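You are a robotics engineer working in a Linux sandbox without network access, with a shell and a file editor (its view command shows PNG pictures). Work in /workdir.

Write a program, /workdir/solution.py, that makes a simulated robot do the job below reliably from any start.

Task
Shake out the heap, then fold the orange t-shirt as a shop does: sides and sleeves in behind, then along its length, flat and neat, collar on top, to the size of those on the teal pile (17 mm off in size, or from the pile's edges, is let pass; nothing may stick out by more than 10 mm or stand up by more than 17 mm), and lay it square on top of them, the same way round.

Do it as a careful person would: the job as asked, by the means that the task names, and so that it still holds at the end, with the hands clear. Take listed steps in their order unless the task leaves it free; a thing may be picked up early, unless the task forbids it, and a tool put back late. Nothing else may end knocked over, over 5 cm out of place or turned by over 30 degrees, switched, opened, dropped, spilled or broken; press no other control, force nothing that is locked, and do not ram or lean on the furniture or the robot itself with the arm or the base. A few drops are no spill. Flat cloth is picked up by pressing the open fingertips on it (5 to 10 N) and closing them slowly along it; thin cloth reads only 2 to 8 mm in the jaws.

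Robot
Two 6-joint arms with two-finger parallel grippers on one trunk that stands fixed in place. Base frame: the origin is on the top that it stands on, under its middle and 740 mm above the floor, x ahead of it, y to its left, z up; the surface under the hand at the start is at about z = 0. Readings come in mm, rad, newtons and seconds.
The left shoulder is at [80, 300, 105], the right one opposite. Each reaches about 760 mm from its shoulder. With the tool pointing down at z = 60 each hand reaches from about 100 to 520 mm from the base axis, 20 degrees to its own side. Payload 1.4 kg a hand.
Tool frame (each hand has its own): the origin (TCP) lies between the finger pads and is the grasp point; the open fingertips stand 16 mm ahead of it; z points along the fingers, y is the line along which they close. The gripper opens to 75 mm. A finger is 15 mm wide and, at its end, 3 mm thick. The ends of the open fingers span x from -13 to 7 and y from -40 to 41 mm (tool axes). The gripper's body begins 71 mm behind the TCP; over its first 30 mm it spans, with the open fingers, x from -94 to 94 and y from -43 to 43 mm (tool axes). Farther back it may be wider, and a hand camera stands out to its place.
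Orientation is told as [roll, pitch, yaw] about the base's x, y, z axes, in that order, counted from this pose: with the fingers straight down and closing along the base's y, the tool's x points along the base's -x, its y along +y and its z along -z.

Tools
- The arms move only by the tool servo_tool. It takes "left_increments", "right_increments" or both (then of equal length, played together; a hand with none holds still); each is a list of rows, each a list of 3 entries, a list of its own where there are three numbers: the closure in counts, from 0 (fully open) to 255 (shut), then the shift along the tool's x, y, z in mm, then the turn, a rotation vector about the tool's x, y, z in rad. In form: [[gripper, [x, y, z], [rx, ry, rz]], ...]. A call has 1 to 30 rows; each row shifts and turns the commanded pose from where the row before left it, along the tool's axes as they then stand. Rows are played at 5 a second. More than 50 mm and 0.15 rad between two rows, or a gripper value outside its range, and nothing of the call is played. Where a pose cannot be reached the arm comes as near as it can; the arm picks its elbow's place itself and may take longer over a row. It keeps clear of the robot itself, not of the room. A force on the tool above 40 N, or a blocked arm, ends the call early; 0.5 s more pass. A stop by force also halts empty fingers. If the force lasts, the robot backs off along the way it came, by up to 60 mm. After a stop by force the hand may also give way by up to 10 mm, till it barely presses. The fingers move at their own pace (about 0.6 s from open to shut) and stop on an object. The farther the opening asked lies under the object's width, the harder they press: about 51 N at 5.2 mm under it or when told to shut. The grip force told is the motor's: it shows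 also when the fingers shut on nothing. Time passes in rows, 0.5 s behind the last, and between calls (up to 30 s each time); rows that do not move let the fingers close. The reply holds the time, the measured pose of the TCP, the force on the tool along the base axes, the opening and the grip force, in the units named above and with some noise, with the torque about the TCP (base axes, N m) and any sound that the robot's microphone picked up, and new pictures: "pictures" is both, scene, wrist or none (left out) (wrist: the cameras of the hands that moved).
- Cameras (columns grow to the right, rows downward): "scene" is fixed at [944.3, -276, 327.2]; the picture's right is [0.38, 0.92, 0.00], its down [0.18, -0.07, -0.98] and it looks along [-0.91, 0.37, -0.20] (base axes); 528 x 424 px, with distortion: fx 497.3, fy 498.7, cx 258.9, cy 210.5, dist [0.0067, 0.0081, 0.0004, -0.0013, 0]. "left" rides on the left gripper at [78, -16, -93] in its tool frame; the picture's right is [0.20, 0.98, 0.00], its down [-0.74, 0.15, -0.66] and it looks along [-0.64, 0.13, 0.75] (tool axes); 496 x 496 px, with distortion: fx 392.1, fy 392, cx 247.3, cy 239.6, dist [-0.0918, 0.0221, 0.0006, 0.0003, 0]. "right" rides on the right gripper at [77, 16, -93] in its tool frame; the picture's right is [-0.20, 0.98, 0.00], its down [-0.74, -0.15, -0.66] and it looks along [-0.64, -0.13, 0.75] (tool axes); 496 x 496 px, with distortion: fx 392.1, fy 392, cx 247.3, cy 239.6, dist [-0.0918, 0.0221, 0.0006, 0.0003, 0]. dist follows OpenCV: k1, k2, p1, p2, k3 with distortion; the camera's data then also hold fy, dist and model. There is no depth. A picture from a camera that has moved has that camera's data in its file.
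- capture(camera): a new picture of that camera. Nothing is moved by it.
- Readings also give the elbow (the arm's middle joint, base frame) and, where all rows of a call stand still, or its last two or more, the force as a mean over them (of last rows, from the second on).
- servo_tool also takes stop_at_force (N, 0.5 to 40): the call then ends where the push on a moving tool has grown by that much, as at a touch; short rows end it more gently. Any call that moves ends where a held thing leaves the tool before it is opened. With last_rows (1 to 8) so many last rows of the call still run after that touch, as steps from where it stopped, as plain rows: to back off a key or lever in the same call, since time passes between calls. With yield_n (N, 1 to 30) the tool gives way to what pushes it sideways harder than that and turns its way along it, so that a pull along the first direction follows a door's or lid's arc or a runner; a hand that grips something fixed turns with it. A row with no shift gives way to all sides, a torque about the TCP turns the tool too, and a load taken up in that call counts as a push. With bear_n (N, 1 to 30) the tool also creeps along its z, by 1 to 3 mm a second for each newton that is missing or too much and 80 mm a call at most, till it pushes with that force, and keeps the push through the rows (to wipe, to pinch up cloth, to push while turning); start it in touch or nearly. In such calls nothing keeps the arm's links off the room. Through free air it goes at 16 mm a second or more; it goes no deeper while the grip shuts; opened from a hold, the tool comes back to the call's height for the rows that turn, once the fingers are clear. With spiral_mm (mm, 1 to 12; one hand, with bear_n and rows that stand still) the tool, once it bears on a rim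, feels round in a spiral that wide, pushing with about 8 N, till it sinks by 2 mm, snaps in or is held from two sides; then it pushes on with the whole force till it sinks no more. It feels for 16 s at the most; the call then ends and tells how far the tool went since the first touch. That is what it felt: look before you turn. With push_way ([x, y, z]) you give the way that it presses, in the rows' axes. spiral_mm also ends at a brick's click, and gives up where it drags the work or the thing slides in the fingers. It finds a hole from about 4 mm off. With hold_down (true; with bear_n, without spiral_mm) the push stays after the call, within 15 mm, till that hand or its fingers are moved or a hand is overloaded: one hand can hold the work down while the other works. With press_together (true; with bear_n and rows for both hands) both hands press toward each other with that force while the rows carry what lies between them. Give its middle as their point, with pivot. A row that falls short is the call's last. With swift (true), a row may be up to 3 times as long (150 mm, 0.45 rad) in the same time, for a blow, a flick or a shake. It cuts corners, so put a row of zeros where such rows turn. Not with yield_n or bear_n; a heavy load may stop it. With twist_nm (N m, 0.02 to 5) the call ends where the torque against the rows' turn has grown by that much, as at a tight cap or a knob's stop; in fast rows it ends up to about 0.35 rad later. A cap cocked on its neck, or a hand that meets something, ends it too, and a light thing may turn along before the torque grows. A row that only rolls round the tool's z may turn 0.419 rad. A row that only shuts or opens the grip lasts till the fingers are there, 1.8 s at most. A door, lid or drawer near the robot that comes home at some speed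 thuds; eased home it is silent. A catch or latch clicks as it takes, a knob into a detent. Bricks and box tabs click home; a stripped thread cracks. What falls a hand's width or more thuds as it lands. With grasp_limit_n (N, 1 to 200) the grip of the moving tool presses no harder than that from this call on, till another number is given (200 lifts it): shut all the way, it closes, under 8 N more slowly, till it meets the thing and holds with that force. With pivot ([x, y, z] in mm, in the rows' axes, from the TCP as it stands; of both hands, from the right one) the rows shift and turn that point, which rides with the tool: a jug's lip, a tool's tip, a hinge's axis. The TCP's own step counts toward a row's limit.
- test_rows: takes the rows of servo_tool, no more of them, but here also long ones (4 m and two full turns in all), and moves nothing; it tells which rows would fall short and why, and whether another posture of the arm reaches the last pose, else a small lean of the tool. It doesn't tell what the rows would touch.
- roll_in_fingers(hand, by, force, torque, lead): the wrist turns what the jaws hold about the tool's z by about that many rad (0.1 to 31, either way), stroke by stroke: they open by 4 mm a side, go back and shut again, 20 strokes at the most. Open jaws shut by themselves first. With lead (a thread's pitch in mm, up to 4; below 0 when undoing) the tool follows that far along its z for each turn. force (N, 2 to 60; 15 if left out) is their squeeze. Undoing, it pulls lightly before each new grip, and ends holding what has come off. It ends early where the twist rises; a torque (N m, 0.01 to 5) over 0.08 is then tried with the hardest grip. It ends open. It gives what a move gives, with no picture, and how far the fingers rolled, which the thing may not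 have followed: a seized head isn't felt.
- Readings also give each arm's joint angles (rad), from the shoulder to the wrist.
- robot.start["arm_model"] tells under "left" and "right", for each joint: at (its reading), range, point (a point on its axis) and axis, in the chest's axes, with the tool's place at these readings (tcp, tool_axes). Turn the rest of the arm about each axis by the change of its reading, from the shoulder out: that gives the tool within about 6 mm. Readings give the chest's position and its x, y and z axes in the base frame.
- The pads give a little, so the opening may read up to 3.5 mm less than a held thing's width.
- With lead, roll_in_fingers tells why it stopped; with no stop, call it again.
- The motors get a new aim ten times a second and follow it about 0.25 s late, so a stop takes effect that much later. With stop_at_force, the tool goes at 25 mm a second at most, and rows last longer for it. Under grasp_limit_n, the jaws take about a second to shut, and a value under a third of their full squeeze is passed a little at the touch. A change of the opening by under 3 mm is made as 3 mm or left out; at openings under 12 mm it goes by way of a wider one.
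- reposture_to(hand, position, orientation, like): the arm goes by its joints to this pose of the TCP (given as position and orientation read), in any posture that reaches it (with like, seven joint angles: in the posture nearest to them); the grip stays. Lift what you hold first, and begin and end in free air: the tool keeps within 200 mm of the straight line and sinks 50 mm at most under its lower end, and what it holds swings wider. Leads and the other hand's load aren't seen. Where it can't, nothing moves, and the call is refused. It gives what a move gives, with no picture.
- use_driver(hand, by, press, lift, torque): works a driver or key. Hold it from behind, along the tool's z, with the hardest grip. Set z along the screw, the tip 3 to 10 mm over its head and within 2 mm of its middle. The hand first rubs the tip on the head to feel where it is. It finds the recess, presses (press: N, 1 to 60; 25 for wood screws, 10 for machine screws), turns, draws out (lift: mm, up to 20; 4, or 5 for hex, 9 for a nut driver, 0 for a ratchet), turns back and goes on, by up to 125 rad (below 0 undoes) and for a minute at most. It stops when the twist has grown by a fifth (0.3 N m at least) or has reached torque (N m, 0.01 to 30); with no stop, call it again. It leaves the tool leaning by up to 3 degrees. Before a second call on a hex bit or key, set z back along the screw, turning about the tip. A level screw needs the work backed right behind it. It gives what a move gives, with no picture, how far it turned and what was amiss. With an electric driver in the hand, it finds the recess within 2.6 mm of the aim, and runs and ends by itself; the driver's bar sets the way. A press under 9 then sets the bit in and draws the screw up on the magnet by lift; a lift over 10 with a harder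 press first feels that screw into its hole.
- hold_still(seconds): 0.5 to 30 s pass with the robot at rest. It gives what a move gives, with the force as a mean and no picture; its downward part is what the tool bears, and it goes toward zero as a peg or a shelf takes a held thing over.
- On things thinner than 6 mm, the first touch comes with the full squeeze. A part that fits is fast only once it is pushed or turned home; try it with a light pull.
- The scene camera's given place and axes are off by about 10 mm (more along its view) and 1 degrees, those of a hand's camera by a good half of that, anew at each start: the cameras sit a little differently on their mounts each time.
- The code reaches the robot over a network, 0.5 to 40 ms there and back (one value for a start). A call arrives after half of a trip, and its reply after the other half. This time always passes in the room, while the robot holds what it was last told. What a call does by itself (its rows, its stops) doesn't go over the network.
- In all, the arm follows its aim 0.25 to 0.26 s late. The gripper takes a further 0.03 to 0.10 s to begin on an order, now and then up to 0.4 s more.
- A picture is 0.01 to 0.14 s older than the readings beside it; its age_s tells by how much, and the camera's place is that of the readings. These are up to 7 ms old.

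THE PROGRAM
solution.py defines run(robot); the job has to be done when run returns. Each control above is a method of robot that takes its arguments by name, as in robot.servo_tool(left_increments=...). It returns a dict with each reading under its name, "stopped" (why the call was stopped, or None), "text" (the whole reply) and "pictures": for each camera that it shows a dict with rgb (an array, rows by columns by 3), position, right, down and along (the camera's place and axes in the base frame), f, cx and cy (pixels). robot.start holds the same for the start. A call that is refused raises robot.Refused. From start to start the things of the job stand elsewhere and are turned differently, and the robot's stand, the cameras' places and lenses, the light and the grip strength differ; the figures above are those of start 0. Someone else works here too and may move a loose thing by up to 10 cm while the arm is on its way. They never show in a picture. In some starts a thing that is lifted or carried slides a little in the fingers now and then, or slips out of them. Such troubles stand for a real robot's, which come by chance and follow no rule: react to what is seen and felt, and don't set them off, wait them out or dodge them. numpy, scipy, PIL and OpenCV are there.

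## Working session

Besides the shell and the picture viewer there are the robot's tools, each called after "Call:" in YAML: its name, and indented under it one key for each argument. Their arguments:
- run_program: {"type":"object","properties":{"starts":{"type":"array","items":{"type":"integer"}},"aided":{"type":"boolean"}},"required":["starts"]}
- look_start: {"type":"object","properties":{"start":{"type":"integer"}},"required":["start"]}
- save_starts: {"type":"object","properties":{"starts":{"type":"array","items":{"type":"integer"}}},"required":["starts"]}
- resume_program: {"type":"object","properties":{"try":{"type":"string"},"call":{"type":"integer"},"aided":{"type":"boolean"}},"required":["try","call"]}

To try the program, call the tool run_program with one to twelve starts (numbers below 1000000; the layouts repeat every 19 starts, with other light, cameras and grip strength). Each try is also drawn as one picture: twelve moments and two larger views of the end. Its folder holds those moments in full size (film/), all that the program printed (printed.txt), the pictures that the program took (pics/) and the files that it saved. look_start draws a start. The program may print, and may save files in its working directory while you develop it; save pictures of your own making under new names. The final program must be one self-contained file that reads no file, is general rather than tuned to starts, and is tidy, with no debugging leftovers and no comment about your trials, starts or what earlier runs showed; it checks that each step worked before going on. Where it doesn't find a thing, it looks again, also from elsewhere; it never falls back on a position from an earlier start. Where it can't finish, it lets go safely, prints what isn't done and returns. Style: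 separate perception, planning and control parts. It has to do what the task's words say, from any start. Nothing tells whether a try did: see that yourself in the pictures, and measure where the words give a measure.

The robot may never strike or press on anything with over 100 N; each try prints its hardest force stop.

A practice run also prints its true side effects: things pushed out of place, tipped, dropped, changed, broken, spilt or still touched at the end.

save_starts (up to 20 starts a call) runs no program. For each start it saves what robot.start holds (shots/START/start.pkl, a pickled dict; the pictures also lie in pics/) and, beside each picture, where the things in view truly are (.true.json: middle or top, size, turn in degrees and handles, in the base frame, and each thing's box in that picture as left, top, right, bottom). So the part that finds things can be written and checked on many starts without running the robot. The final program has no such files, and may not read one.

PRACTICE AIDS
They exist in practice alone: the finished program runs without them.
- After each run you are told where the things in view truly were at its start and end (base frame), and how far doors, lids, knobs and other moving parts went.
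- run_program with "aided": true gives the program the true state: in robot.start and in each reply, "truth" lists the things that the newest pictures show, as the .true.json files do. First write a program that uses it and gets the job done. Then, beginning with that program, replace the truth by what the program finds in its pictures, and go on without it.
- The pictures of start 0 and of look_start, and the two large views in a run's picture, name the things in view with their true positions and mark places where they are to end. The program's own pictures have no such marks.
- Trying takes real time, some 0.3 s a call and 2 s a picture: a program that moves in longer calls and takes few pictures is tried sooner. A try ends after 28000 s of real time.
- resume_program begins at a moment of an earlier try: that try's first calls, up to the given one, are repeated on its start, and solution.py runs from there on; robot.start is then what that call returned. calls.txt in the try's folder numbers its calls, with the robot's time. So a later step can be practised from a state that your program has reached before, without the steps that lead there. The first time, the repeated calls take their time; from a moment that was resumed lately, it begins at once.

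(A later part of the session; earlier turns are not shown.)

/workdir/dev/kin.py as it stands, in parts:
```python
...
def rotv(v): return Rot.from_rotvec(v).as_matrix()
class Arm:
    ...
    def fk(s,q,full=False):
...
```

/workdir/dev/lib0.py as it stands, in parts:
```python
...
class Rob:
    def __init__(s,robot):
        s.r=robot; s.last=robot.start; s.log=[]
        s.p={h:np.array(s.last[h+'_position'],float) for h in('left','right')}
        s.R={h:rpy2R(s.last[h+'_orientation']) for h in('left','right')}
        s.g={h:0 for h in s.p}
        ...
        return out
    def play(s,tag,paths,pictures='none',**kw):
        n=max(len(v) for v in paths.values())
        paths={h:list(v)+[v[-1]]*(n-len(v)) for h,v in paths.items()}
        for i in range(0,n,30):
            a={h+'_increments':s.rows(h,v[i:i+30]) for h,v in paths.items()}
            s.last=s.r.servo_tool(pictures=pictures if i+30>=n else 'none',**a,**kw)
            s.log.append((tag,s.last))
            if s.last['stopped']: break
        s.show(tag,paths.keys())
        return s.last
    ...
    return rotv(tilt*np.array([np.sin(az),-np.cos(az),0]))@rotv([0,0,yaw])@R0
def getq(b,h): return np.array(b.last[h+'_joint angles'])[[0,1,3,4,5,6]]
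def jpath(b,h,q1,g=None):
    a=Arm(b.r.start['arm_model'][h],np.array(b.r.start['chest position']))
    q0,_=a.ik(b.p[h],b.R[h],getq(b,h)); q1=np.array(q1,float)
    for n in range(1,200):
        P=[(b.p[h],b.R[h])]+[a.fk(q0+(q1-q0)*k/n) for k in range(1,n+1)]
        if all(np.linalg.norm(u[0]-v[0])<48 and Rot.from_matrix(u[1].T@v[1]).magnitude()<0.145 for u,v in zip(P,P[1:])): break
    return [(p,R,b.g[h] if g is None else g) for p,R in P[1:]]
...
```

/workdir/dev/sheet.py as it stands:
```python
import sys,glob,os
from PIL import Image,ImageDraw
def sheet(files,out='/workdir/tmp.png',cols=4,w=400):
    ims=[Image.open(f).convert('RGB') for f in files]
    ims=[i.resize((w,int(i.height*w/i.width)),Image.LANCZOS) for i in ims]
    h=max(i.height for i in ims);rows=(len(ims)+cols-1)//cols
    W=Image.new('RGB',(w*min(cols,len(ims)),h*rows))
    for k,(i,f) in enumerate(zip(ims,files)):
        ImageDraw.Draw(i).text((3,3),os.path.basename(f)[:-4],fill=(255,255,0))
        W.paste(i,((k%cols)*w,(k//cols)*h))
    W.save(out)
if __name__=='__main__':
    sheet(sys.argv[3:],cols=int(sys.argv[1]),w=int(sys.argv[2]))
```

Call:
run_program:
  starts: [0,5,10,16]
  aided: true

```text
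start 0: the program ran to its end; ended at 81 s after 37 calls; force stops 0; side effects: none; picture: runs/005_start0/film.png
truly, at the start (base frame, mm): orange t-shirt middle [287.0, 12.0, 2.0], its own corners (two of the hem, then the upper outer ends) [[547.0, 129.0, 2.0], [481.0, -197.0, 2.0], [124.0, -212.0, 3.0], [225.0, 282.0, 3.0]], the middle of its top edge [88.0, 53.0, 2.0], 100% lying open; folded teal t-shirt middle [335.0, 462.0, 31.0], turned 76.0 degrees; folded teal t-shirt middle [326.0, 462.0, 10.0], turned 74.0 degrees
truly, at the end (base frame, mm): orange t-shirt middle [287.0, 12.0, 2.0], its own corners (two of the hem, then the upper outer ends) [[547.0, 129.0, 2.0], [481.0, -197.0, 2.0], [124.0, -212.0, 3.0], [225.0, 282.0, 3.0]], the middle of its top edge [88.0, 53.0, 2.0], 100% lying open; folded teal t-shirt middle [335.0, 462.0, 31.0], turned 76.0 degrees; folded teal t-shirt middle [326.0, 462.0, 10.0], turned 74.0 degrees
'centre': [287.0, 12.0, 2.0], 'corners': [[547.0, 129.0, 2.0], [225.0, 282.0, 3.0], [124.0, -212.0, 3.0], [481.0, -197.0, 2.0]], 'top_z': 8.0, 'own_corners': [[547.0, 129.0, 2.0], [481.0, -197.0, 2.0], [124.0, -212.0, 3.0], [225.0, 282.0, 3.0]], 'lies_open': 1.0, 'neck': [88.0, 53.0, 2.0]}
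v            t=73.5 r cmd[ 481. -197.   70.] pos[ 480.2 -197.8   73.4] rpy[ 12.7 -12.3 -33. ] F[-2.3  0.2  0.2] w=75.0 gf=0.0 stop=None real=73
       {'centre': [287.0, 12.0, 2.0], 'corners': [[547.0, 129.0, 2.0], [225.0, 282.0, 3.0], [124.0, -212.0, 3.0], [481.0, -197.0, 2.0]], 'top_z': 8.0, 'own_corners': [[547.0, 129.0, 2.0], [481.0, -197.0, 2.0], [124.0, -212.0, 3.0], [225.0, 282.0, 3.0]], 'lies_open': 1.0, 'neck': [88.0, 53.0, 2.0]}
v            t=76.2 r cmd[ 124. -212.  110.] pos[ 135.4 -200.3  119.2] rpy[  1.3 -20.6  49.1] F[1.1 0.  0.7] w=75.0 gf=0.0 stop=None real=75
       {'centre': [287.0, 12.0, 2.0], 'corners': [[547.0, 129.0, 2.0], [225.0, 282.0, 3.0], [124.0, -212.0, 3.0], [481.0, -197.0, 2.0]], 'top_z': 8.0, 'own_corners': [[547.0, 129.0, 2.0], [481.0, -197.0, 2.0], [124.0, -212.0, 3.0], [225.0, 282.0, 3.0]], 'lies_open': 1.0, 'neck': [88.0, 53.0, 2.0]}
v            t=77.0 r cmd[ 124. -212.   70.] pos[ 135.4 -200.2  119.2] rpy[  1.3 -20.6  49.1] F[ 0.9 -0.1  0.6] w=75.0 gf=0.0 stop=None real=76
       {'centre': [287.0, 12.0, 2.0], 'corners': [[547.0, 129.0, 2.0], [225.0, 282.0, 3.0], [124.0, -212.0, 3.0], [481.0, -197.0, 2.0]], 'top_z': 8.0, 'own_corners': [[547.0, 129.0, 2.0], [481.0, -197.0, 2.0], [124.0, -212.0, 3.0], [225.0, 282.0, 3.0]], 'lies_open': 1.0, 'neck': [88.0, 53.0, 2.0]}
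v            t=79.1 r cmd[ 124. -212.   70.] pos[ 125.4 -202.4  115.4] rpy[16.2 -8.6 -6.4] F[0.4 0.9 0.3] w=75.0 gf=0.1 stop=None real=78
       {'centre': [287.0, 12.0, 2.0], 'corners': [[547.0, 129.0, 2.0], [225.0, 282.0, 3.0], [124.0, -212.0, 3.0], [481.0, -197.0, 2.0]], 'top_z': 8.0, 'own_corners': [[547.0, 129.0, 2.0], [481.0, -197.0, 2.0], [124.0, -212.0, 3.0], [225.0, 282.0, 3.0]], 'lies_open': 1.0, 'neck': [88.0, 53.0, 2.0]}
v            t=80.8 r cmd[ 312.1 -378.   227.3] pos[ 266.9 -359.7  231.1] rpy[  5.1 -14.3 -26.9] F[-1.   0.3 -1.2] w=75.0 gf=0.1 stop=None real=80
       {'centre': [287.0, 12.0, 2.0], 'corners': [[547.0, 129.0, 2.0], [225.0, 282.0, 3.0], [124.0, -212.0, 3.0], [481.0, -197.0, 2.0]], 'top_z': 8.0, 'own_corners': [[547.0, 129.0, 2.0], [481.0, -197.0, 2.0], [124.0, -212.0, 3.0], [225.0, 282.0, 3.0]], 'lies_open': 1.0, 'neck': [88.0, 53.0, 2.0]}

start 5: the program ran to its end; ended at 80 s after 37 calls; force stops 0; side effects: none; picture: runs/005_start5/film.png
truly, at the start (base frame, mm): orange t-shirt middle [277.0, 8.0, 2.0], its own corners (two of the hem, then the upper outer ends) [[502.0, 183.0, 2.0], [514.0, -150.0, 2.0], [171.0, -249.0, 3.0], [153.0, 256.0, 3.0]], the middle of its top edge [74.0, 0.0, 2.0], 100% lying open; folded teal t-shirt middle [352.0, 366.0, 31.0], turned 92.0 degrees; folded teal t-shirt middle [342.0, 361.0, 10.0], turned 90.0 degrees
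truly, at the end (base frame, mm): orange t-shirt middle [277.0, 8.0, 2.0], its own corners (two of the hem, then the upper outer ends) [[502.0, 183.0, 2.0], [514.0, -150.0, 2.0], [171.0, -249.0, 3.0], [153.0, 256.0, 3.0]], the middle of its top edge [74.0, 0.0, 2.0], 100% lying open; folded teal t-shirt middle [352.0, 366.0, 31.0], turned 92.0 degrees; folded teal t-shirt middle [342.0, 361.0, 10.0], turned 90.0 degrees
  {'centre': [277.0, 8.0, 2.0], 'corners': [[514.0, -150.0, 2.0], [502.0, 183.0, 2.0], [153.0, 256.0, 3.0], [171.0, -249.0, 3.0]], 'top_z': 8.0, 'own_corners': [[502.0, 183.0, 2.0], [514.0, -150.0, 2.0], [171.0, -249.0, 3.0], [153.0, 256.0, 3.0]], 'lies_open': 1.0, 'neck': [74.0, 0.0, 2.0]}
v            t=71.9 r cmd[ 514. -150.   70.] pos[ 514.5 -149.9   73.4] rpy[ 12.5 -12.5 -28.4] F[-1.4 -0.9  1. ] w=75.0 gf=0.0 stop=None real=69
       {'centre': [277.0, 8.0, 2.0], 'corners': [[514.0, -150.0, 2.0], [502.0, 183.0, 2.0], [153.0, 256.0, 3.0], [171.0, -249.0, 3.0]], 'top_z': 8.0, 'own_corners': [[502.0, 183.0, 2.0], [514.0, -150.0, 2.0], [171.0, -249.0, 3.0], [153.0, 256.0, 3.0]], 'lies_open': 1.0, 'neck': [74.0, 0.0, 2.0]}
v            t=74.2 r cmd[ 171. -249.  110.] pos[ 183.8 -241.3  117.8] rpy[  1.  -20.8  22.8] F[ 0.9 -1.4  0.5] w=75.0 gf=0.0 stop=None real=71
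       {'centre': [277.0, 8.0, 2.0], 'corners': [[514.0, -150.0, 2.0], [502.0, 183.0, 2.0], [153.0, 256.0, 3.0], [171.0, -249.0, 3.0]], 'top_z': 8.0, 'own_corners': [[502.0, 183.0, 2.0], [514.0, -150.0, 2.0], [171.0, -249.0, 3.0], [153.0, 256.0, 3.0]], 'lies_open': 1.0, 'neck': [74.0, 0.0, 2.0]}
v            t=75.0 r cmd[ 171. -249.   70.] pos[ 183.4 -241.3  117.4] rpy[  0.9 -20.8  23.2] F[ 0.5 -0.3  0. ] w=75.0 gf=0.0 stop=None real=72
       {'centre': [277.0, 8.0, 2.0], 'corners': [[514.0, -150.0, 2.0], [502.0, 183.0, 2.0], [153.0, 256.0, 3.0], [171.0, -249.0, 3.0]], 'top_z': 8.0, 'own_corners': [[502.0, 183.0, 2.0], [514.0, -150.0, 2.0], [171.0, -249.0, 3.0], [153.0, 256.0, 3.0]], 'lies_open': 1.0, 'neck': [74.0, 0.0, 2.0]}
v            t=78.1 r cmd[ 171. -249.   70.] pos[ 182.5 -247.   115.6] rpy[ 18.4   2.2 -67.1] F[-0.3  1.4  0.7] w=75.0 gf=0.0 stop=None real=75
       {'centre': [277.0, 8.0, 2.0], 'corners': [[514.0, -150.0, 2.0], [502.0, 183.0, 2.0], [153.0, 256.0, 3.0], [171.0, -249.0, 3.0]], 'top_z': 8.0, 'own_corners': [[502.0, 183.0, 2.0], [514.0, -150.0, 2.0], [171.0, -249.0, 3.0], [153.0, 256.0, 3.0]], 'lies_open': 1.0, 'neck': [74.0, 0.0, 2.0]}
v            t=79.7 r cmd[ 312.  -377.8  227.3] pos[ 203.7 -401.7  197.2] rpy[ 10.8  -4.  -64.5] F[-0.1  1.  -1.5] w=75.0 gf=0.0 stop=None real=77
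       {'centre': [277.0, 8.0, 2.0], 'corners': [[514.0, -150.0, 2.0], [502.0, 183.0, 2.0], [153.0, 256.0, 3.0], [171.0, -249.0, 3.0]], 'top_z': 8.0, 'own_corners': [[502.0, 183.0, 2.0], [514.0, -150.0, 2.0], [171.0, -249.0, 3.0], [153.0, 256.0, 3.0]], 'lies_open': 1.0, 'neck': [74.0, 0.0, 2.0]}

start 10: the program ran to its end; ended at 83 s after 37 calls; force stops 0; side effects: none; picture: runs/005_start10/film.png
truly, at the start (base frame, mm): orange t-shirt middle [295.0, -71.0, 2.0], its own corners (two of the hem, then the upper outer ends) [[497.0, 131.0, 2.0], [550.0, -198.0, 2.0], [222.0, -339.0, 3.0], [141.0, 159.0, 3.0]], the middle of its top edge [95.0, -104.0, 2.0], 100% lying open; folded teal t-shirt middle [302.0, 387.0, 31.0], turned 63.0 degrees; folded teal t-shirt middle [293.0, 383.0, 10.0], turned 61.0 degrees
truly, at the end (base frame, mm): orange t-shirt middle [295.0, -71.0, 2.0], its own corners (two of the hem, then the upper outer ends) [[497.0, 131.0, 2.0], [550.0, -198.0, 2.0], [222.0, -339.0, 3.0], [141.0, 159.0, 3.0]], the middle of its top edge [95.0, -104.0, 2.0], 100% lying open; folded teal t-shirt middle [302.0, 387.0, 31.0], turned 63.0 degrees; folded teal t-shirt middle [293.0, 383.0, 10.0], turned 61.0 degrees
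 2.0], 'corners': [[550.0, -198.0, 2.0], [497.0, 131.0, 2.0], [141.0, 159.0, 3.0], [222.0, -339.0, 3.0]], 'top_z': 8.0, 'own_corners': [[497.0, 131.0, 2.0], [550.0, -198.0, 2.0], [222.0, -339.0, 3.0], [141.0, 159.0, 3.0]], 'lies_open': 1.0, 'neck': [95.0, -104.0, 2.0]}
v            t=74.1 r cmd[ 550. -198.   70.] pos[ 550.5 -196.9   72.8] rpy[ 12.8 -12.5 -34.9] F[-1.9 -1.4 -1. ] w=75.1 gf=0.1 stop=None real=74
       {'centre': [295.0, -71.0, 2.0], 'corners': [[550.0, -198.0, 2.0], [497.0, 131.0, 2.0], [141.0, 159.0, 3.0], [222.0, -339.0, 3.0]], 'top_z': 8.0, 'own_corners': [[497.0, 131.0, 2.0], [550.0, -198.0, 2.0], [222.0, -339.0, 3.0], [141.0, 159.0, 3.0]], 'lies_open': 1.0, 'neck': [95.0, -104.0, 2.0]}
v            t=76.7 r cmd[ 222. -339.  110.] pos[ 223.4 -337.5  113.3] rpy[  0.5 -20.2 -14. ] F[ 0.8 -0.4  1.1] w=75.1 gf=0.1 stop=None real=76
       {'centre': [295.0, -71.0, 2.0], 'corners': [[550.0, -198.0, 2.0], [497.0, 131.0, 2.0], [141.0, 159.0, 3.0], [222.0, -339.0, 3.0]], 'top_z': 8.0, 'own_corners': [[497.0, 131.0, 2.0], [550.0, -198.0, 2.0], [222.0, -339.0, 3.0], [141.0, 159.0, 3.0]], 'lies_open': 1.0, 'neck': [95.0, -104.0, 2.0]}
v            t=77.6 r cmd[ 222. -339.   70.] pos[ 220.5 -339.3  104.6] rpy[ -2.3 -19.8  -6.9] F[ 0.8 -0.9  0.6] w=75.1 gf=0.0 stop=None real=78
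       {'centre': [295.0, -71.0, 2.0], 'corners': [[550.0, -198.0, 2.0], [497.0, 131.0, 2.0], [141.0, 159.0, 3.0], [222.0, -339.0, 3.0]], 'top_z': 8.0, 'own_corners': [[497.0, 131.0, 2.0], [550.0, -198.0, 2.0], [222.0, -339.0, 3.0], [141.0, 159.0, 3.0]], 'lies_open': 1.0, 'neck': [95.0, -104.0, 2.0]}
v            t=80.8 r cmd[ 222. -339.   70.] pos[ 221.2 -340.5  104.3] rpy[ 18.   -0.3 -97.6] F[ 0.2 -0.9  0.2] w=75.1 gf=0.0 stop=None real=80
       {'centre': [295.0, -71.0, 2.0], 'corners': [[550.0, -198.0, 2.0], [497.0, 131.0, 2.0], [141.0, 159.0, 3.0], [222.0, -339.0, 3.0]], 'top_z': 8.0, 'own_corners': [[497.0, 131.0, 2.0], [550.0, -198.0, 2.0], [222.0, -339.0, 3.0], [141.0, 159.0, 3.0]], 'lies_open': 1.0, 'neck': [95.0, -104.0, 2.0]}
v            t=82.7 r cmd[ 312.1 -377.8  227.5] pos[ 256.3 -459.8  246.7] rpy[ 12.9 -16.3 -58. ] F[0.9 0.  0. ] w=75.1 gf=0.2 stop=None real=82
       {'centre': [295.0, -71.0, 2.0], 'corners': [[550.0, -198.0, 2.0], [497.0, 131.0, 2.0], [141.0, 159.0, 3.0], [222.0, -339.0, 3.0]], 'top_z': 8.0, 'own_corners': [[497.0, 131.0, 2.0], [550.0, -198.0, 2.0], [222.0, -339.0, 3.0], [141.0, 159.0, 3.0]], 'lies_open': 1.0, 'neck': [95.0, -104.0, 2.0]}

start 16: the program ran to its end; ended at 64 s after 27 calls; force stops 0; side effects: none; picture: runs/005_start16/film.png
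truly, at the start (base frame, mm): orange t-shirt middle [463.0, -340.0, 2.0], its own corners (two of the hem, then the upper outer ends) [[446.0, -55.0, 2.0], [727.0, -233.0, 2.0], [614.0, -572.0, 3.0], [188.0, -301.0, 3.0]], the middle of its top edge [354.0, -511.0, 2.0], 100% lying open; folded teal t-shirt middle [219.0, 76.0, 31.0], turned 150.0 degrees; folded teal t-shirt middle [221.0, 60.0, 10.0], turned 147.0 degrees
truly, at the end (base frame, mm): orange t-shirt middle [463.0, -340.0, 2.0], its own corners (two of the hem, then the upper outer ends) [[446.0, -55.0, 2.0], [727.0, -233.0, 2.0], [614.0, -572.0, 3.0], [188.0, -301.0, 3.0]], the middle of its top edge [354.0, -511.0, 2.0], 100% lying open; folded teal t-shirt middle [219.0, 76.0, 31.0], turned 150.0 degrees; folded teal t-shirt middle [221.0, 60.0, 10.0], turned 147.0 degrees
 -233.0, 2.0], [446.0, -55.0, 2.0], [188.0, -301.0, 3.0], [614.0, -572.0, 3.0]], 'top_z': 8.0, 'own_corners': [[446.0, -55.0, 2.0], [727.0, -233.0, 2.0], [614.0, -572.0, 3.0], [188.0, -301.0, 3.0]], 'lies_open': 1.0, 'neck': [354.0, -511.0, 2.0]}
v            t=54.7 r cmd[ 268.5 -158.   279. ] pos[ 268.8 -156.7  279.9] rpy[-17.1  25.4 157.6] F[ 0.5 -0.1  0.5] w=75.0 gf=0.1 stop=None real=52
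       {'centre': [463.0, -340.0, 2.0], 'corners': [[727.0, -233.0, 2.0], [446.0, -55.0, 2.0], [188.0, -301.0, 3.0], [614.0, -572.0, 3.0]], 'top_z': 8.0, 'own_corners': [[446.0, -55.0, 2.0], [727.0, -233.0, 2.0], [614.0, -572.0, 3.0], [188.0, -301.0, 3.0]], 'lies_open': 1.0, 'neck': [354.0, -511.0, 2.0]}
v            t=56.0 r cmd[338.3 -49.3 298.5] pos[335.4 -53.3 297.5] rpy[-16.   25.8 158. ] F[-0.9 -1.2 -0.6] w=75.0 gf=0.0 stop=None real=54
       {'centre': [463.0, -340.0, 2.0], 'corners': [[727.0, -233.0, 2.0], [446.0, -55.0, 2.0], [188.0, -301.0, 3.0], [614.0, -572.0, 3.0]], 'top_z': 8.0, 'own_corners': [[446.0, -55.0, 2.0], [727.0, -233.0, 2.0], [614.0, -572.0, 3.0], [188.0, -301.0, 3.0]], 'lies_open': 1.0, 'neck': [354.0, -511.0, 2.0]}
v            t=58.0 r cmd[ 311.  -275.3  279. ] pos[ 313.5 -275.4  280.9] rpy[-16.7  26.2 129.5] F[0.2 0.7 1. ] w=75.0 gf=0.1 stop=None real=56
       {'centre': [463.0, -340.0, 2.0], 'corners': [[727.0, -233.0, 2.0], [446.0, -55.0, 2.0], [188.0, -301.0, 3.0], [614.0, -572.0, 3.0]], 'top_z': 8.0, 'own_corners': [[446.0, -55.0, 2.0], [727.0, -233.0, 2.0], [614.0, -572.0, 3.0], [188.0, -301.0, 3.0]], 'lies_open': 1.0, 'neck': [354.0, -511.0, 2.0]}
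v            t=59.5 r cmd[ 322.2 -398.7  319.8] pos[ 321.3 -399.1  318.7] rpy[-22.2  27.2  98.1] F[ 1.3 -0.3  0.6] w=75.0 gf=0.1 stop=None real=57
       {'centre': [463.0, -340.0, 2.0], 'corners': [[727.0, -233.0, 2.0], [446.0, -55.0, 2.0], [188.0, -301.0, 3.0], [614.0, -572.0, 3.0]], 'top_z': 8.0, 'own_corners': [[446.0, -55.0, 2.0], [727.0, -233.0, 2.0], [614.0, -572.0, 3.0], [188.0, -301.0, 3.0]], 'lies_open': 1.0, 'neck': [354.0, -511.0, 2.0]}
v            t=63.5 r cmd[ 312.2 -377.8  227.2] pos[ 311.6 -378.4  230. ] rpy[ -0.3 -19.9 -17. ] F[0.7 0.  0.9] w=75.0 gf=0.1 stop=None real=61
       {'centre': [463.0, -340.0, 2.0], 'corners': [[727.0, -233.0, 2.0], [446.0, -55.0, 2.0], [188.0, -301.0, 3.0], [614.0, -572.0, 3.0]], 'top_z': 8.0, 'own_corners': [[446.0, -55.0, 2.0], [727.0, -233.0, 2.0], [614.0, -572.0, 3.0], [188.0, -301.0, 3.0]], 'lies_open': 1.0, 'neck': [354.0, -511.0, 2.0]}
```

```bash
cd /workdir; ls runs; for d in runs/00[5-9]*; do tail -n 2 $d/printed.txt | grep real | cut -c1-200; done
```

```text
002_start1
004_start5
005_start0
005_start10
005_start16
005_start5
v            t=80.8 r cmd[ 312.1 -378.   227.3] pos[ 266.9 -359.7  231.1] rpy[  5.1 -14.3 -26.9] F[-1.   0.3 -1.2] w=75.0 gf=0.1 stop=None real=80
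v            t=82.7 r cmd[ 312.1 -377.8  227.5] pos[ 256.3 -459.8  246.7] rpy[ 12.9 -16.3 -58. ] F[0.9 0.  0. ] w=75.1 gf=0.2 stop=None real=82
v            t=63.5 r cmd[ 312.2 -377.8  227.2] pos[ 311.6 -378.4  230. ] rpy[ -0.3 -19.9 -17. ] F[0.7 0.  0.9] w=75.0 gf=0.1 stop=None real=61
v            t=79.7 r cmd[ 312.  -377.8  227.3] pos[ 203.7 -401.7  197.2] rpy[ 10.8  -4.  -64.5] F[-0.1  1.  -1.5] w=75.0 gf=0.0 stop=None real=77
```

```bash
cd /workdir; python3 -c "
import pickle
s,L=pickle.load(open('runs/005_start5/log.pkl','rb'))
base=set(s.keys())
for i,(t,l) in enumerate(L):
    ex=[x for x in l['text'].split('\n') if x.split(':')[0] not in base and 'joints allow' not in x and 'mean force' not in x]
    if ex: print(i,ex)
print(set(l.keys())-base)
"; cd runs/005_start5/pics; python3 /workdir/dev/sheet.py 6 300 00[2-9]_left.png 01[0-8]_left.png 001_scene.png
```

```text
15 ["left hand out of reach, approached as far as the arm can: row 10 (row 10: the arm would meet the robot's body; short by 24.0 mm and 0.052 rad)"]
16 ["left hand out of reach, approached as far as the arm can: row 1 (row 1: the arm would meet the robot's body; short by 6.0 mm and 0.122 rad)"]
17 ["left hand out of reach, approached as far as the arm can: row 1 (row 1: the arm would meet the robot's body; short by 4.0 mm and 0.14 rad)"]
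18 ['left hand out of reach, approached as far as the arm can: row 9 (row 9: joint 4 at its end (1 is at the shoulder); short by 27.0 mm and 0.14 rad)']
33 ["right hand out of reach, approached as far as the arm can: row 9 (row 9: the arm would meet the robot's body; short by 10.0 mm and 0.017 rad)"]
34 ["right hand out of reach, approached as far as the arm can: row 1 (row 1: the arm would meet the robot's body; short by 7.0 mm and 0.122 rad)"]
36 ['right hand out of reach, approached as far as the arm can: row 5 (row 5: joint 4 at its end (1 is at the shoulder); short by 30.0 mm and 0.035 rad)']
{'right hand out of reach, approached as far as the arm can', "right joints allow a turn about the tool's z of"}
```

View /workdir/tmp.png

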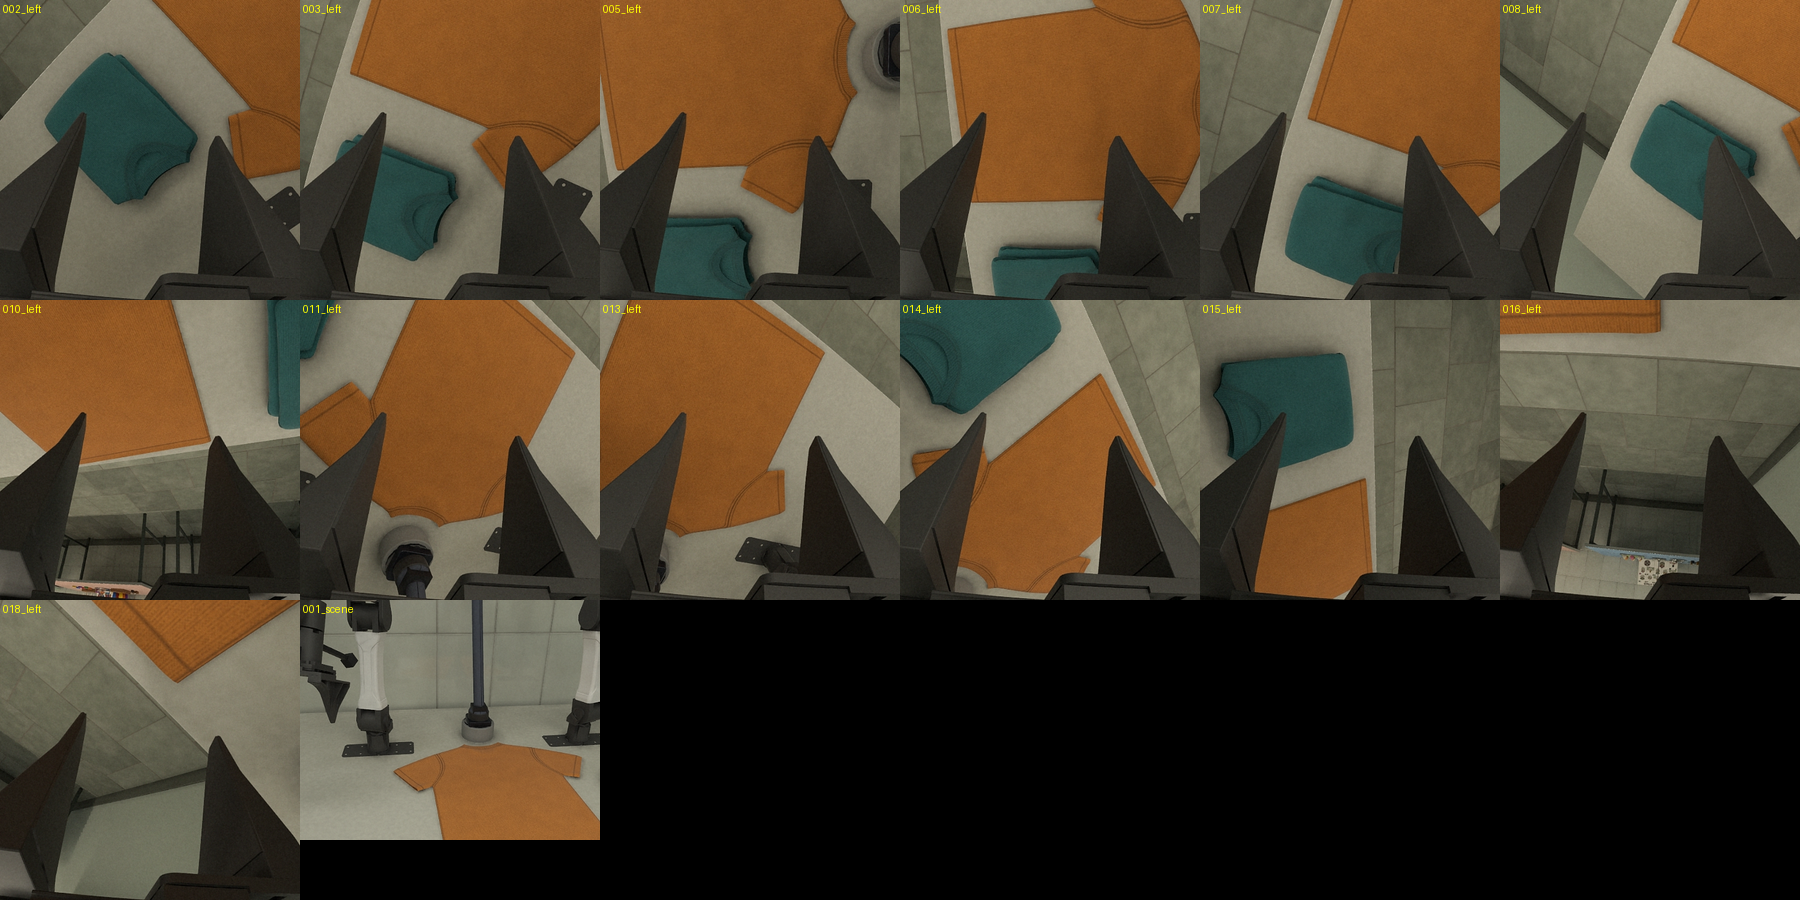

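```bash
cd /workdir; cat > dev/cal.py <<'E'
import sys;sys.path.insert(0,'/workdir/dev')
from kin import *
import pickle,cv2
from scipy.optimize import least_squares
np.set_printoptions(precision=2,suppress=True,linewidth=200)
def masks(rgb):
    f=cv2.GaussianBlur(rgb.astype(np.float32),(0,0),0.8);s=f.sum(2)+15
    o=((f[...,0]-f[...,2])/s>0.24)&(f[...,0]>60)
    t=((f[...,1]+f[...,2])/2-f[...,0])/s>0.13
    d=(f.max(2)<75)&~o&~t
    return o,t,d
def edge(rgb,step=6):
    o,t,d=masks(rgb)
    o=cv2.morphologyEx(o.astype(np.uint8),cv2.MORPH_OPEN,np.ones((3,3)))
    bad=cv2.dilate(cv2.morphologyEx((d|t).astype(np.uint8),cv2.MORPH_OPEN,np.ones((5,5))),np.ones((15,15)))>0
    bad[:3]=bad[-3:]=True;bad[:,:3]=bad[:,-3:]=True
    cs,_=cv2.findContours(o,cv2.RETR_EXTERNAL,cv2.CHAIN_APPROX_NONE)
    P=[c[::step,0] for c in cs if cv2.contourArea(c)>800]
    if not P: return np.zeros((0,2))
    P=np.vstack(P);return P[~bad[P[:,1],P[:,0]]].astype(float)
def rays(c,P):
    K=np.array([[c['f'],0,c['cx']],[0,c['fy'],c['cy']],[0,0,1]])
    u=cv2.undistortPoints(P.reshape(-1,1,2),K,np.array(c['dist'],float)).reshape(-1,2)
    return np.c_[u,np.ones(len(u))]
def sd(P,V):
    A=V;B=np.roll(V,-1,0);D=B-A
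    t=np.clip(((P[:,None]-A)*D).sum(2)/(D*D).sum(1),0,1)
    E=P[:,None]-A-t[...,None]*D;dd=np.linalg.norm(E,axis=2);k=dd.argmin(1);i=np.arange(len(P))
    return dd[i,k]*np.sign(E[i,k,0]*D[k,1]-E[i,k,1]*D[k,0])
HALF=np.array([[434.5,166.5],[160,166.5],[175,205],[88,252],[25,150],[-18,55],[-4,30]],float)
def poly(H): return np.vstack([H,[[0,0]],H[::-1]*[1,-1]])
def load(run):
    s,L=pickle.load(open(run+'/log.pkl','rb'));V=[]
    arms={h:Arm(s['arm_model'][h],np.array(s['chest position'])) for h in('left','right')}
    for tag,l in L:
        for h,c in l['pictures'].items():
            if h=='scene':continue
            P=edge(c['rgb'])
            if len(P)<10: continue
            q=np.array(l[h+'_joint angles'])[[0,1,3,4,5,6]]
            p,R,PP,A=arms[h].fk(q,True)
            V.append(dict(h=h,q=q,P=PP,A=A,p=p,R=R,cp=np.array(c['position']),cR=np.c_[c['right'],c['down'],c['along']],r=rays(c,P),c=c))
    t=s['truth'];t=t['things'] if isinstance(t,dict) else t
    o=[x for x in t if 'orange' in x['name']][0];C=np.array(o['own_corners'])[:,:2];n=np.array(o['neck'][:2]);d=(C[0]+C[1])/2-n
    return V,n,np.arctan2(d[1],d[0])
def grav(v):
    P,A=v['P'],v['A'];pts=[(P[1]+P[2])/2,(P[2]+P[3])/2,(P[4]+v['p'])/2];m=[1.2,1.0,1.3];first=[1,2,5]
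    return np.array([sum(mm*np.cross(c-P[j],[0,0,-9.8])@A[j]/1000 for c,mm,f in zip(pts,m,first) if j<=f) for j in range(6)])
def campose(v,x):
    dq=x[:6]+x[12:18]*v['g']+x[18:24]*(v['q']-[0.4,0.2,1.3,1.3,1.57,0])
    w=(v['A']*dq[:,None]).sum(0)
    cp=v['cp']+(np.cross(v['A'],v['cp']-v['P'])*dq[:,None]).sum(0)+v['cR']@x[6:9]
    R=np.eye(3)
    for a,d in zip(v['A'],dq): R=R@rotv(a*d)
    cp=cp+np.cross(x[24:27],cp-v['P'][0])+x[27:30]
    return cp,rotv(x[24:27])@R@v['cR']@rotv(x[9:12])
def ground(v,x,z=3):
    cp,cR=campose(v,x);d=v['r']@cR.T
    return cp[:2]+d[:,:2]*((z-cp[2])/d[:,2:3])
if __name__=='__main__':
  for run in sys.argv[1:]:
    V,n,a=load(run)
    for v in V:v['g']=grav(v)
    Rz=rotv([0,0,a])[:2,:2]
    for name,sig in(('none',np.r_[[1e-6]*30]),('off',np.r_[[.04]*6,[4]*3,[.012]*3,[1e-6]*18]),('off+grav',np.r_[[.04]*6,[4]*3,[.012]*3,[.005]*6,[1e-6]*12]),('all',np.r_[[.04]*6,[4]*3,[.012]*3,[.005]*6,[.02]*6,[.01]*3,[3]*3])):
        def res(z,split=False):
            H=HALF.copy();H[[1,2,4,5,6]]+=z[60:70].reshape(5,2)*10;T=poly(H)
            r=[sd((ground(v,(z[:30] if v['h']=='left' else z[30:60])*sig)-n)@Rz,T) for v in V]
            if split:return r,H
            return np.r_[np.concatenate(r)/3,z]
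        z=np.zeros(70)
        if name!='none':
            for fs in(5,0.7): z=least_squares(res,z,loss='soft_l1',f_scale=fs,max_nfev=12).x
        r,H=res(z,True)
        print(run,name,'med',np.array([np.median(abs(x)) for x in r]).round(1))
        if name!='none':
          for zz in(z[:30],z[30:60]):
            x=zz*sig;print('   off',np.degrees(x[:6]),'cam',x[6:9],np.degrees(x[9:12]),'g',x[12:18]*1000 if name!='off' else '', *([x[18:24]*100,np.degrees(x[24:27]),x[27:]] if name=='all' else []))
    print(H.tolist())
E
time python3 dev/cal.py runs/005_start5 runs/005_start0
```

```text
runs/005_start5 none med [10.6  4.  14.2  7.1  5.4 16.5  5.2  6.8  7.2 10.2 17.1  5.6  7.7  2.7 11.1 10.6 10.6 10.1  9.5  9.9  6.5  8.6  8.2 17.9 22.  18.  15.8  4.9 10.8  6.9  2.5  6.8  7.4  2.3]
runs/005_start5 off med [0.4 1.4 1.1 1.3 0.5 0.4 1.5 1.  1.3 0.7 1.3 1.1 2.5 0.3 1.7 1.2 1.  2.4 1.1 1.9 1.3 1.7 3.7 1.7 1.6 1.  1.1 4.3 2.  1.1 3.6 2.8 3.4 3. ]
   off [-0.24  1.02 -0.69  0.2  -0.86  3.77] cam [ 2.56 -4.89 -6.33] [-0.55 -0.48 -0.26] g 
   off [ 1.39  0.69  0.87 -3.63  1.77  0.83] cam [-0.96  3.43 -6.31] [-0.79 -0.21 -0.27] g 
runs/005_start5 off+grav med [0.7 1.1 0.9 1.  0.5 0.4 0.4 0.9 1.3 0.7 0.7 0.2 0.4 0.4 1.3 1.  1.  2.7 1.4 1.1 1.3 1.  2.2 1.  1.1 1.5 1.5 2.7 1.7 0.6 0.7 2.7 3.  2.8]
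   off [-0.48 -1.17  1.12 -0.51 -1.13  3.6 ] cam [ 0.17 -1.08 -3.92] [-0.07 -0.16 -0.18] g [-0.    2.19  0.58 -4.13  0.54  0.08]
   off [ 1.14 -2.85  6.27 -5.39  1.5   0.78] cam [-0.4   6.99 -3.03] [-0.55 -0.22 -0.3 ] g [-0.    3.51 -7.63  1.21 -8.12  1.75]
runs/005_start5 all med [0.8 0.7 0.7 0.7 0.5 0.4 0.3 0.9 0.9 0.8 0.6 0.4 0.4 0.4 1.  1.1 1.  0.8 0.6 0.6 0.5 0.5 0.4 0.6 0.7 0.5 1.  0.3 0.2 0.4 0.3 1.5 1.4 0.9]
   off [-0.36  0.02  0.42 -0.29 -1.2   3.66] cam [-0.39 -2.65 -4.79] [-0.06 -0.11 -0.18] g [-0.    2.81  0.44 -0.7   1.83  0.23] [ 1.12 -0.42  0.38  0.35 -0.43 -0.  ] [-0.16 -1.7   0.19] [-2.99 -0.21 -2.6 ]
   off [ 0.06 -0.12  0.83 -3.42  1.87  0.58] cam [-0.04 -0.23  0.4 ] [-0.7  -0.29 -0.16] g [-0.    1.45  0.34 -1.62  0.06  0.32] [1.37 0.4  0.21 1.61 0.09 0.11] [ 0.21 -1.3  -0.05] [-12.93   6.63  -1.91]
[[434.5, 166.5], [167.95951518241884, 164.34959068206672], [186.28829621008327, 205.78421621741307], [88.0, 252.0], [37.04199337733817, 165.00725683106882], [-12.256071236593808, 50.216750982966666], [-2.633853727795541, 27.495154397845106]]
runs/005_start0 none med [ 7.8  8.1  7.4  8.9  4.8  3.6 15.9  4.9  8.5  2.6  0.9  1.8  1.   3.9  5.9  9.9  6.1  4.3  9.9 12.1 17.1  6.3  2.9 12.6  9.   6.9 11.6 11.4 12.   6.   9.9 16.5 16.6 16.8 24.6]
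runs/005_start0 off med [0.8 0.6 1.1 0.6 0.4 0.6 0.7 0.6 0.8 0.5 0.6 0.4 0.5 0.4 2.4 2.1 2.6 0.6 1.  0.9 1.2 0.6 1.5 0.7 0.8 1.1 1.1 0.9 0.7 0.3 1.6 1.1 1.1 1.4 0.8]
   off [ 0.61 -0.18  0.79 -1.17  1.63  1.08] cam [  2.95   0.56 -15.2 ] [-0.64  0.67  0.23] g 
   off [ 0.21 -0.04  0.08 -0.53 -1.08 -5.34] cam [ -1.42  -0.9  -14.57] [-0.11  0.55  0.15] g 
runs/005_start0 off+grav med [0.9 0.5 0.9 0.5 0.5 0.4 0.8 0.4 1.1 0.5 0.5 0.2 0.2 0.4 1.8 2.  2.9 0.7 0.8 0.6 1.2 0.6 0.7 0.6 0.7 1.1 1.2 0.9 1.1 0.3 1.1 1.1 1.2 1.3 0.7]
   off [ 0.6  -1.17  1.38 -1.38  1.61  1.1 ] cam [  2.77   1.27 -13.58] [-0.47  0.66  0.23] g [-0.    1.08  0.13  0.34  1.   -0.66]
   off [ 0.08 -0.76 -0.01 -0.71 -1.19 -5.48] cam [ -0.81   0.63 -13.19] [0.22 0.44 0.21] g [ 0.    0.95  1.88  1.18  3.04 37.72]
runs/005_start0 all med [1.1 0.6 0.9 0.6 0.8 0.4 0.7 0.7 0.9 0.6 0.8 0.3 0.2 0.2 1.  1.  1.7 1.  0.7 0.8 0.6 0.7 0.5 0.8 1.  0.8 0.8 0.4 0.2 0.4 0.7 1.  0.9 1.8 0.3]
   off [-0.12 -1.46 -1.2  -0.45  1.73  0.78] cam [  3.08   1.63 -10.62] [-0.04  0.68  0.1 ] g [-0.    4.21  8.11  1.2  -0.79 -0.95] [ 2.12  0.23  1.2   2.23 -1.39 -0.06] [-0.41 -1.55  0.07] [-0.53 -9.11 -2.18]
   off [-1.23  0.35 -1.07  0.18 -1.34 -5.54] cam [-1.88 -1.2  -9.78] [0.24 0.56 0.41] g [-0.   -3.62  4.06  4.03  2.56  1.62] [ 1.28  5.65  1.02 -0.04 -0.47 -0.02] [-1.3  -0.53  0.29] [-2.54  9.18 -0.39]
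[[434.5, 166.5], [166.25952587525222, 163.4972282635681], [184.56163937914903, 204.41830175061693], [88.0, 252.0], [45.955874093387955, 185.21332272986814], [-13.195943925826342, 48.37636556336033], [-2.8535329228174904, 27.24598141579488]]
real	1m35.996s
user	1m33.397s
sys	0m0.629s
```

```bash
cd /workdir; cat > dev/cal2.py <<'E'
from cal import *
import cal
HALF=np.array([[434.5,166.5],[300,166],[167,164],[185,205],[88,252],[60,205],[40,168],[12,110],[-13,50],[-3,27]],float)
runs=['runs/005_start5','runs/005_start0','runs/005_start10']
D=[]
for run in runs:
    V,n,a=load('/workdir/'+run)
    for v in V:v['g']=grav(v);v['r']=v['r'][::2]
    D.append((V,n,rotv([0,0,a])[:2,:2]))
sig=np.r_[[.04]*6,[4]*3,[.012]*3];sg=np.r_[[.005]*6,[.02]*6,[.01]*3,[3]*3]
def X(z,i,h):
    k=2*i+(h=='right');c=z[72:90]*sg
    if h=='right': c=c*np.r_[[1]*12,-1,1,-1,1,-1,1]
    return np.r_[z[12*k:12*k+12]*sig,c]
def res(z,split=False):
    H=HALF+z[90:110].reshape(-1,2)*np.array([.5,5,10,10,.5,5,5,5,10,5])[:,None];T=poly(H)
    r=[[sd((ground(v,X(z,i,v['h']))-n)@Rz,T) for v in V] for i,(V,n,Rz) in enumerate(D)]
    if split:return r,H
    return np.r_[np.concatenate(sum(r,[]))/2,z]
z=np.zeros(110)
for fs in(5,0.5): z=least_squares(res,z,loss='soft_l1',f_scale=fs,max_nfev=10).x
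r,H=res(z,True)
for i in range(3):
    print(np.array([np.median(abs(x)) for x in r[i]]).round(1))
    for h in('left','right'):
        x=X(z,i,h);print('   off',np.degrees(x[:6]),'cam',x[6:9],np.degrees(x[9:12]))
print('g',x[12:18]*1000,'gain',x[18:24]*100,'base',np.degrees(x[24:27]),x[27:]);print(H.round(1).tolist())
V,n,Rz=D[0]
u,w=np.meshgrid(np.arange(-60,500,.5),np.arange(-300,520,.5),indexing='ij');G=np.c_[u.ravel(),w.ravel()]@Rz.T+n
acc=[]
for v in V:
    if v['cp'][2]<350: continue
    cp,cR=campose(v,X(z,0,v['h']));c=v['c'];Q=(np.c_[G,np.where(w.ravel()>265,40,3)]-cp)@cR
    x=Q[:,0]/Q[:,2];y=Q[:,1]/Q[:,2];r2=x*x+y*y;k=1+c['dist'][0]*r2+c['dist'][1]*r2*r2
    mx=(x*k*c['f']+c['cx']).reshape(u.shape).astype('f4');my=(y*k*c['fy']+c['cy']).reshape(u.shape).astype('f4')
    im=cv2.remap(c['rgb'],mx,my,1);o,t,d=masks(c['rgb']);ok=cv2.remap(1-cv2.dilate(d.astype('u1'),np.ones((9,9))),mx,my,0)
    if not acc: acc=[np.zeros(im.shape,'f4'),np.zeros(ok.shape,'f4')]
    acc[0]+=im*ok[...,None].astype('f4');acc[1]+=ok
M=(acc[0]/np.maximum(acc[1],1)[...,None]).astype('u1').copy()
for p in poly(H): cv2.circle(M,(int((p[1]+300)*2),int((p[0]+60)*2)),3,(0,0,255),-1)
cv2.imwrite('/workdir/tmp.png',M[...,::-1])
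E
cd dev; time python3 cal2.py
```

```text
[1.9 1.6 1.2 1.1 0.6 1.  0.8 0.7 1.4 1.  2.2 0.2 0.2 0.4 0.8 0.7 0.6 4.5 1.7 1.8 1.4 1.  5.2 1.1 1.7 0.9 2.1 8.4 2.  0.7 2.1 2.5 2.7 1.7]
   off [-0.2   3.65 -1.63 -0.79 -1.07  3.68] cam [ 0.79 -0.18 -5.29] [-0.08 -0.21 -0.04]
   off [ 1.39  3.48 -0.22 -4.58  1.47  0.84] cam [-0.06  8.26 -5.47] [-0.34 -0.33 -0.43]
[0.8 0.4 0.5 0.6 0.4 0.4 1.  0.5 1.  0.6 1.4 0.5 0.6 0.1 0.5 0.3 1.  0.6 0.8 0.4 0.6 0.5 1.4 0.6 0.7 1.  0.8 0.6 0.7 0.2 1.3 0.9 0.9 1.4 1.2]
   off [ 0.84  3.33 -1.8  -1.12  1.67  1.11] cam [  3.87   4.54 -10.19] [-0.06  0.54  0.11]
   off [ 0.25  3.73 -2.2  -0.96 -1.37 -5.42] cam [ -0.53   3.81 -10.57] [0.5  0.44 0.36]
[ 1.7  0.9  1.   0.6  1.   2.2  0.5  0.8  0.5  1.1  1.3  0.8  0.2  1.   1.1  0.6  1.7  7.6  1.7  4.2  5.1  1.2 10.4  2.6  2.8  1.9  3.5 13.3 22.7  7.7  3.1  3.2  1.  12.3]
   off [-0.41  3.57 -2.14  0.6  -1.28 -0.06] cam [-0.63  2.8   6.27] [ 0.31 -0.12 -0.66]
   off [-1.99  7.13 -9.17  9.81 -0.75 -0.32] cam [  8.15 -16.53  17.36] [-0.54 -1.1  -1.08]
g [  0.   -11.07  15.21  -0.73   1.85  42.26] gain [ 0.06  8.86 -1.14 -0.95 -1.11  0.03] base [ 0.19 -1.06  0.05] [ 1.85  5.31 -3.86]
[[426.8, 161.3], [300.0, 162.2], [165.6, 163.0], [184.4, 199.6], [91.5, 257.4], [60.1, 204.6], [35.4, 161.1], [3.7, 83.4], [-13.1, 50.4], [-2.0, 28.3]]
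real	1m16.353s
user	1m13.236s
sys	0m1.377s
```

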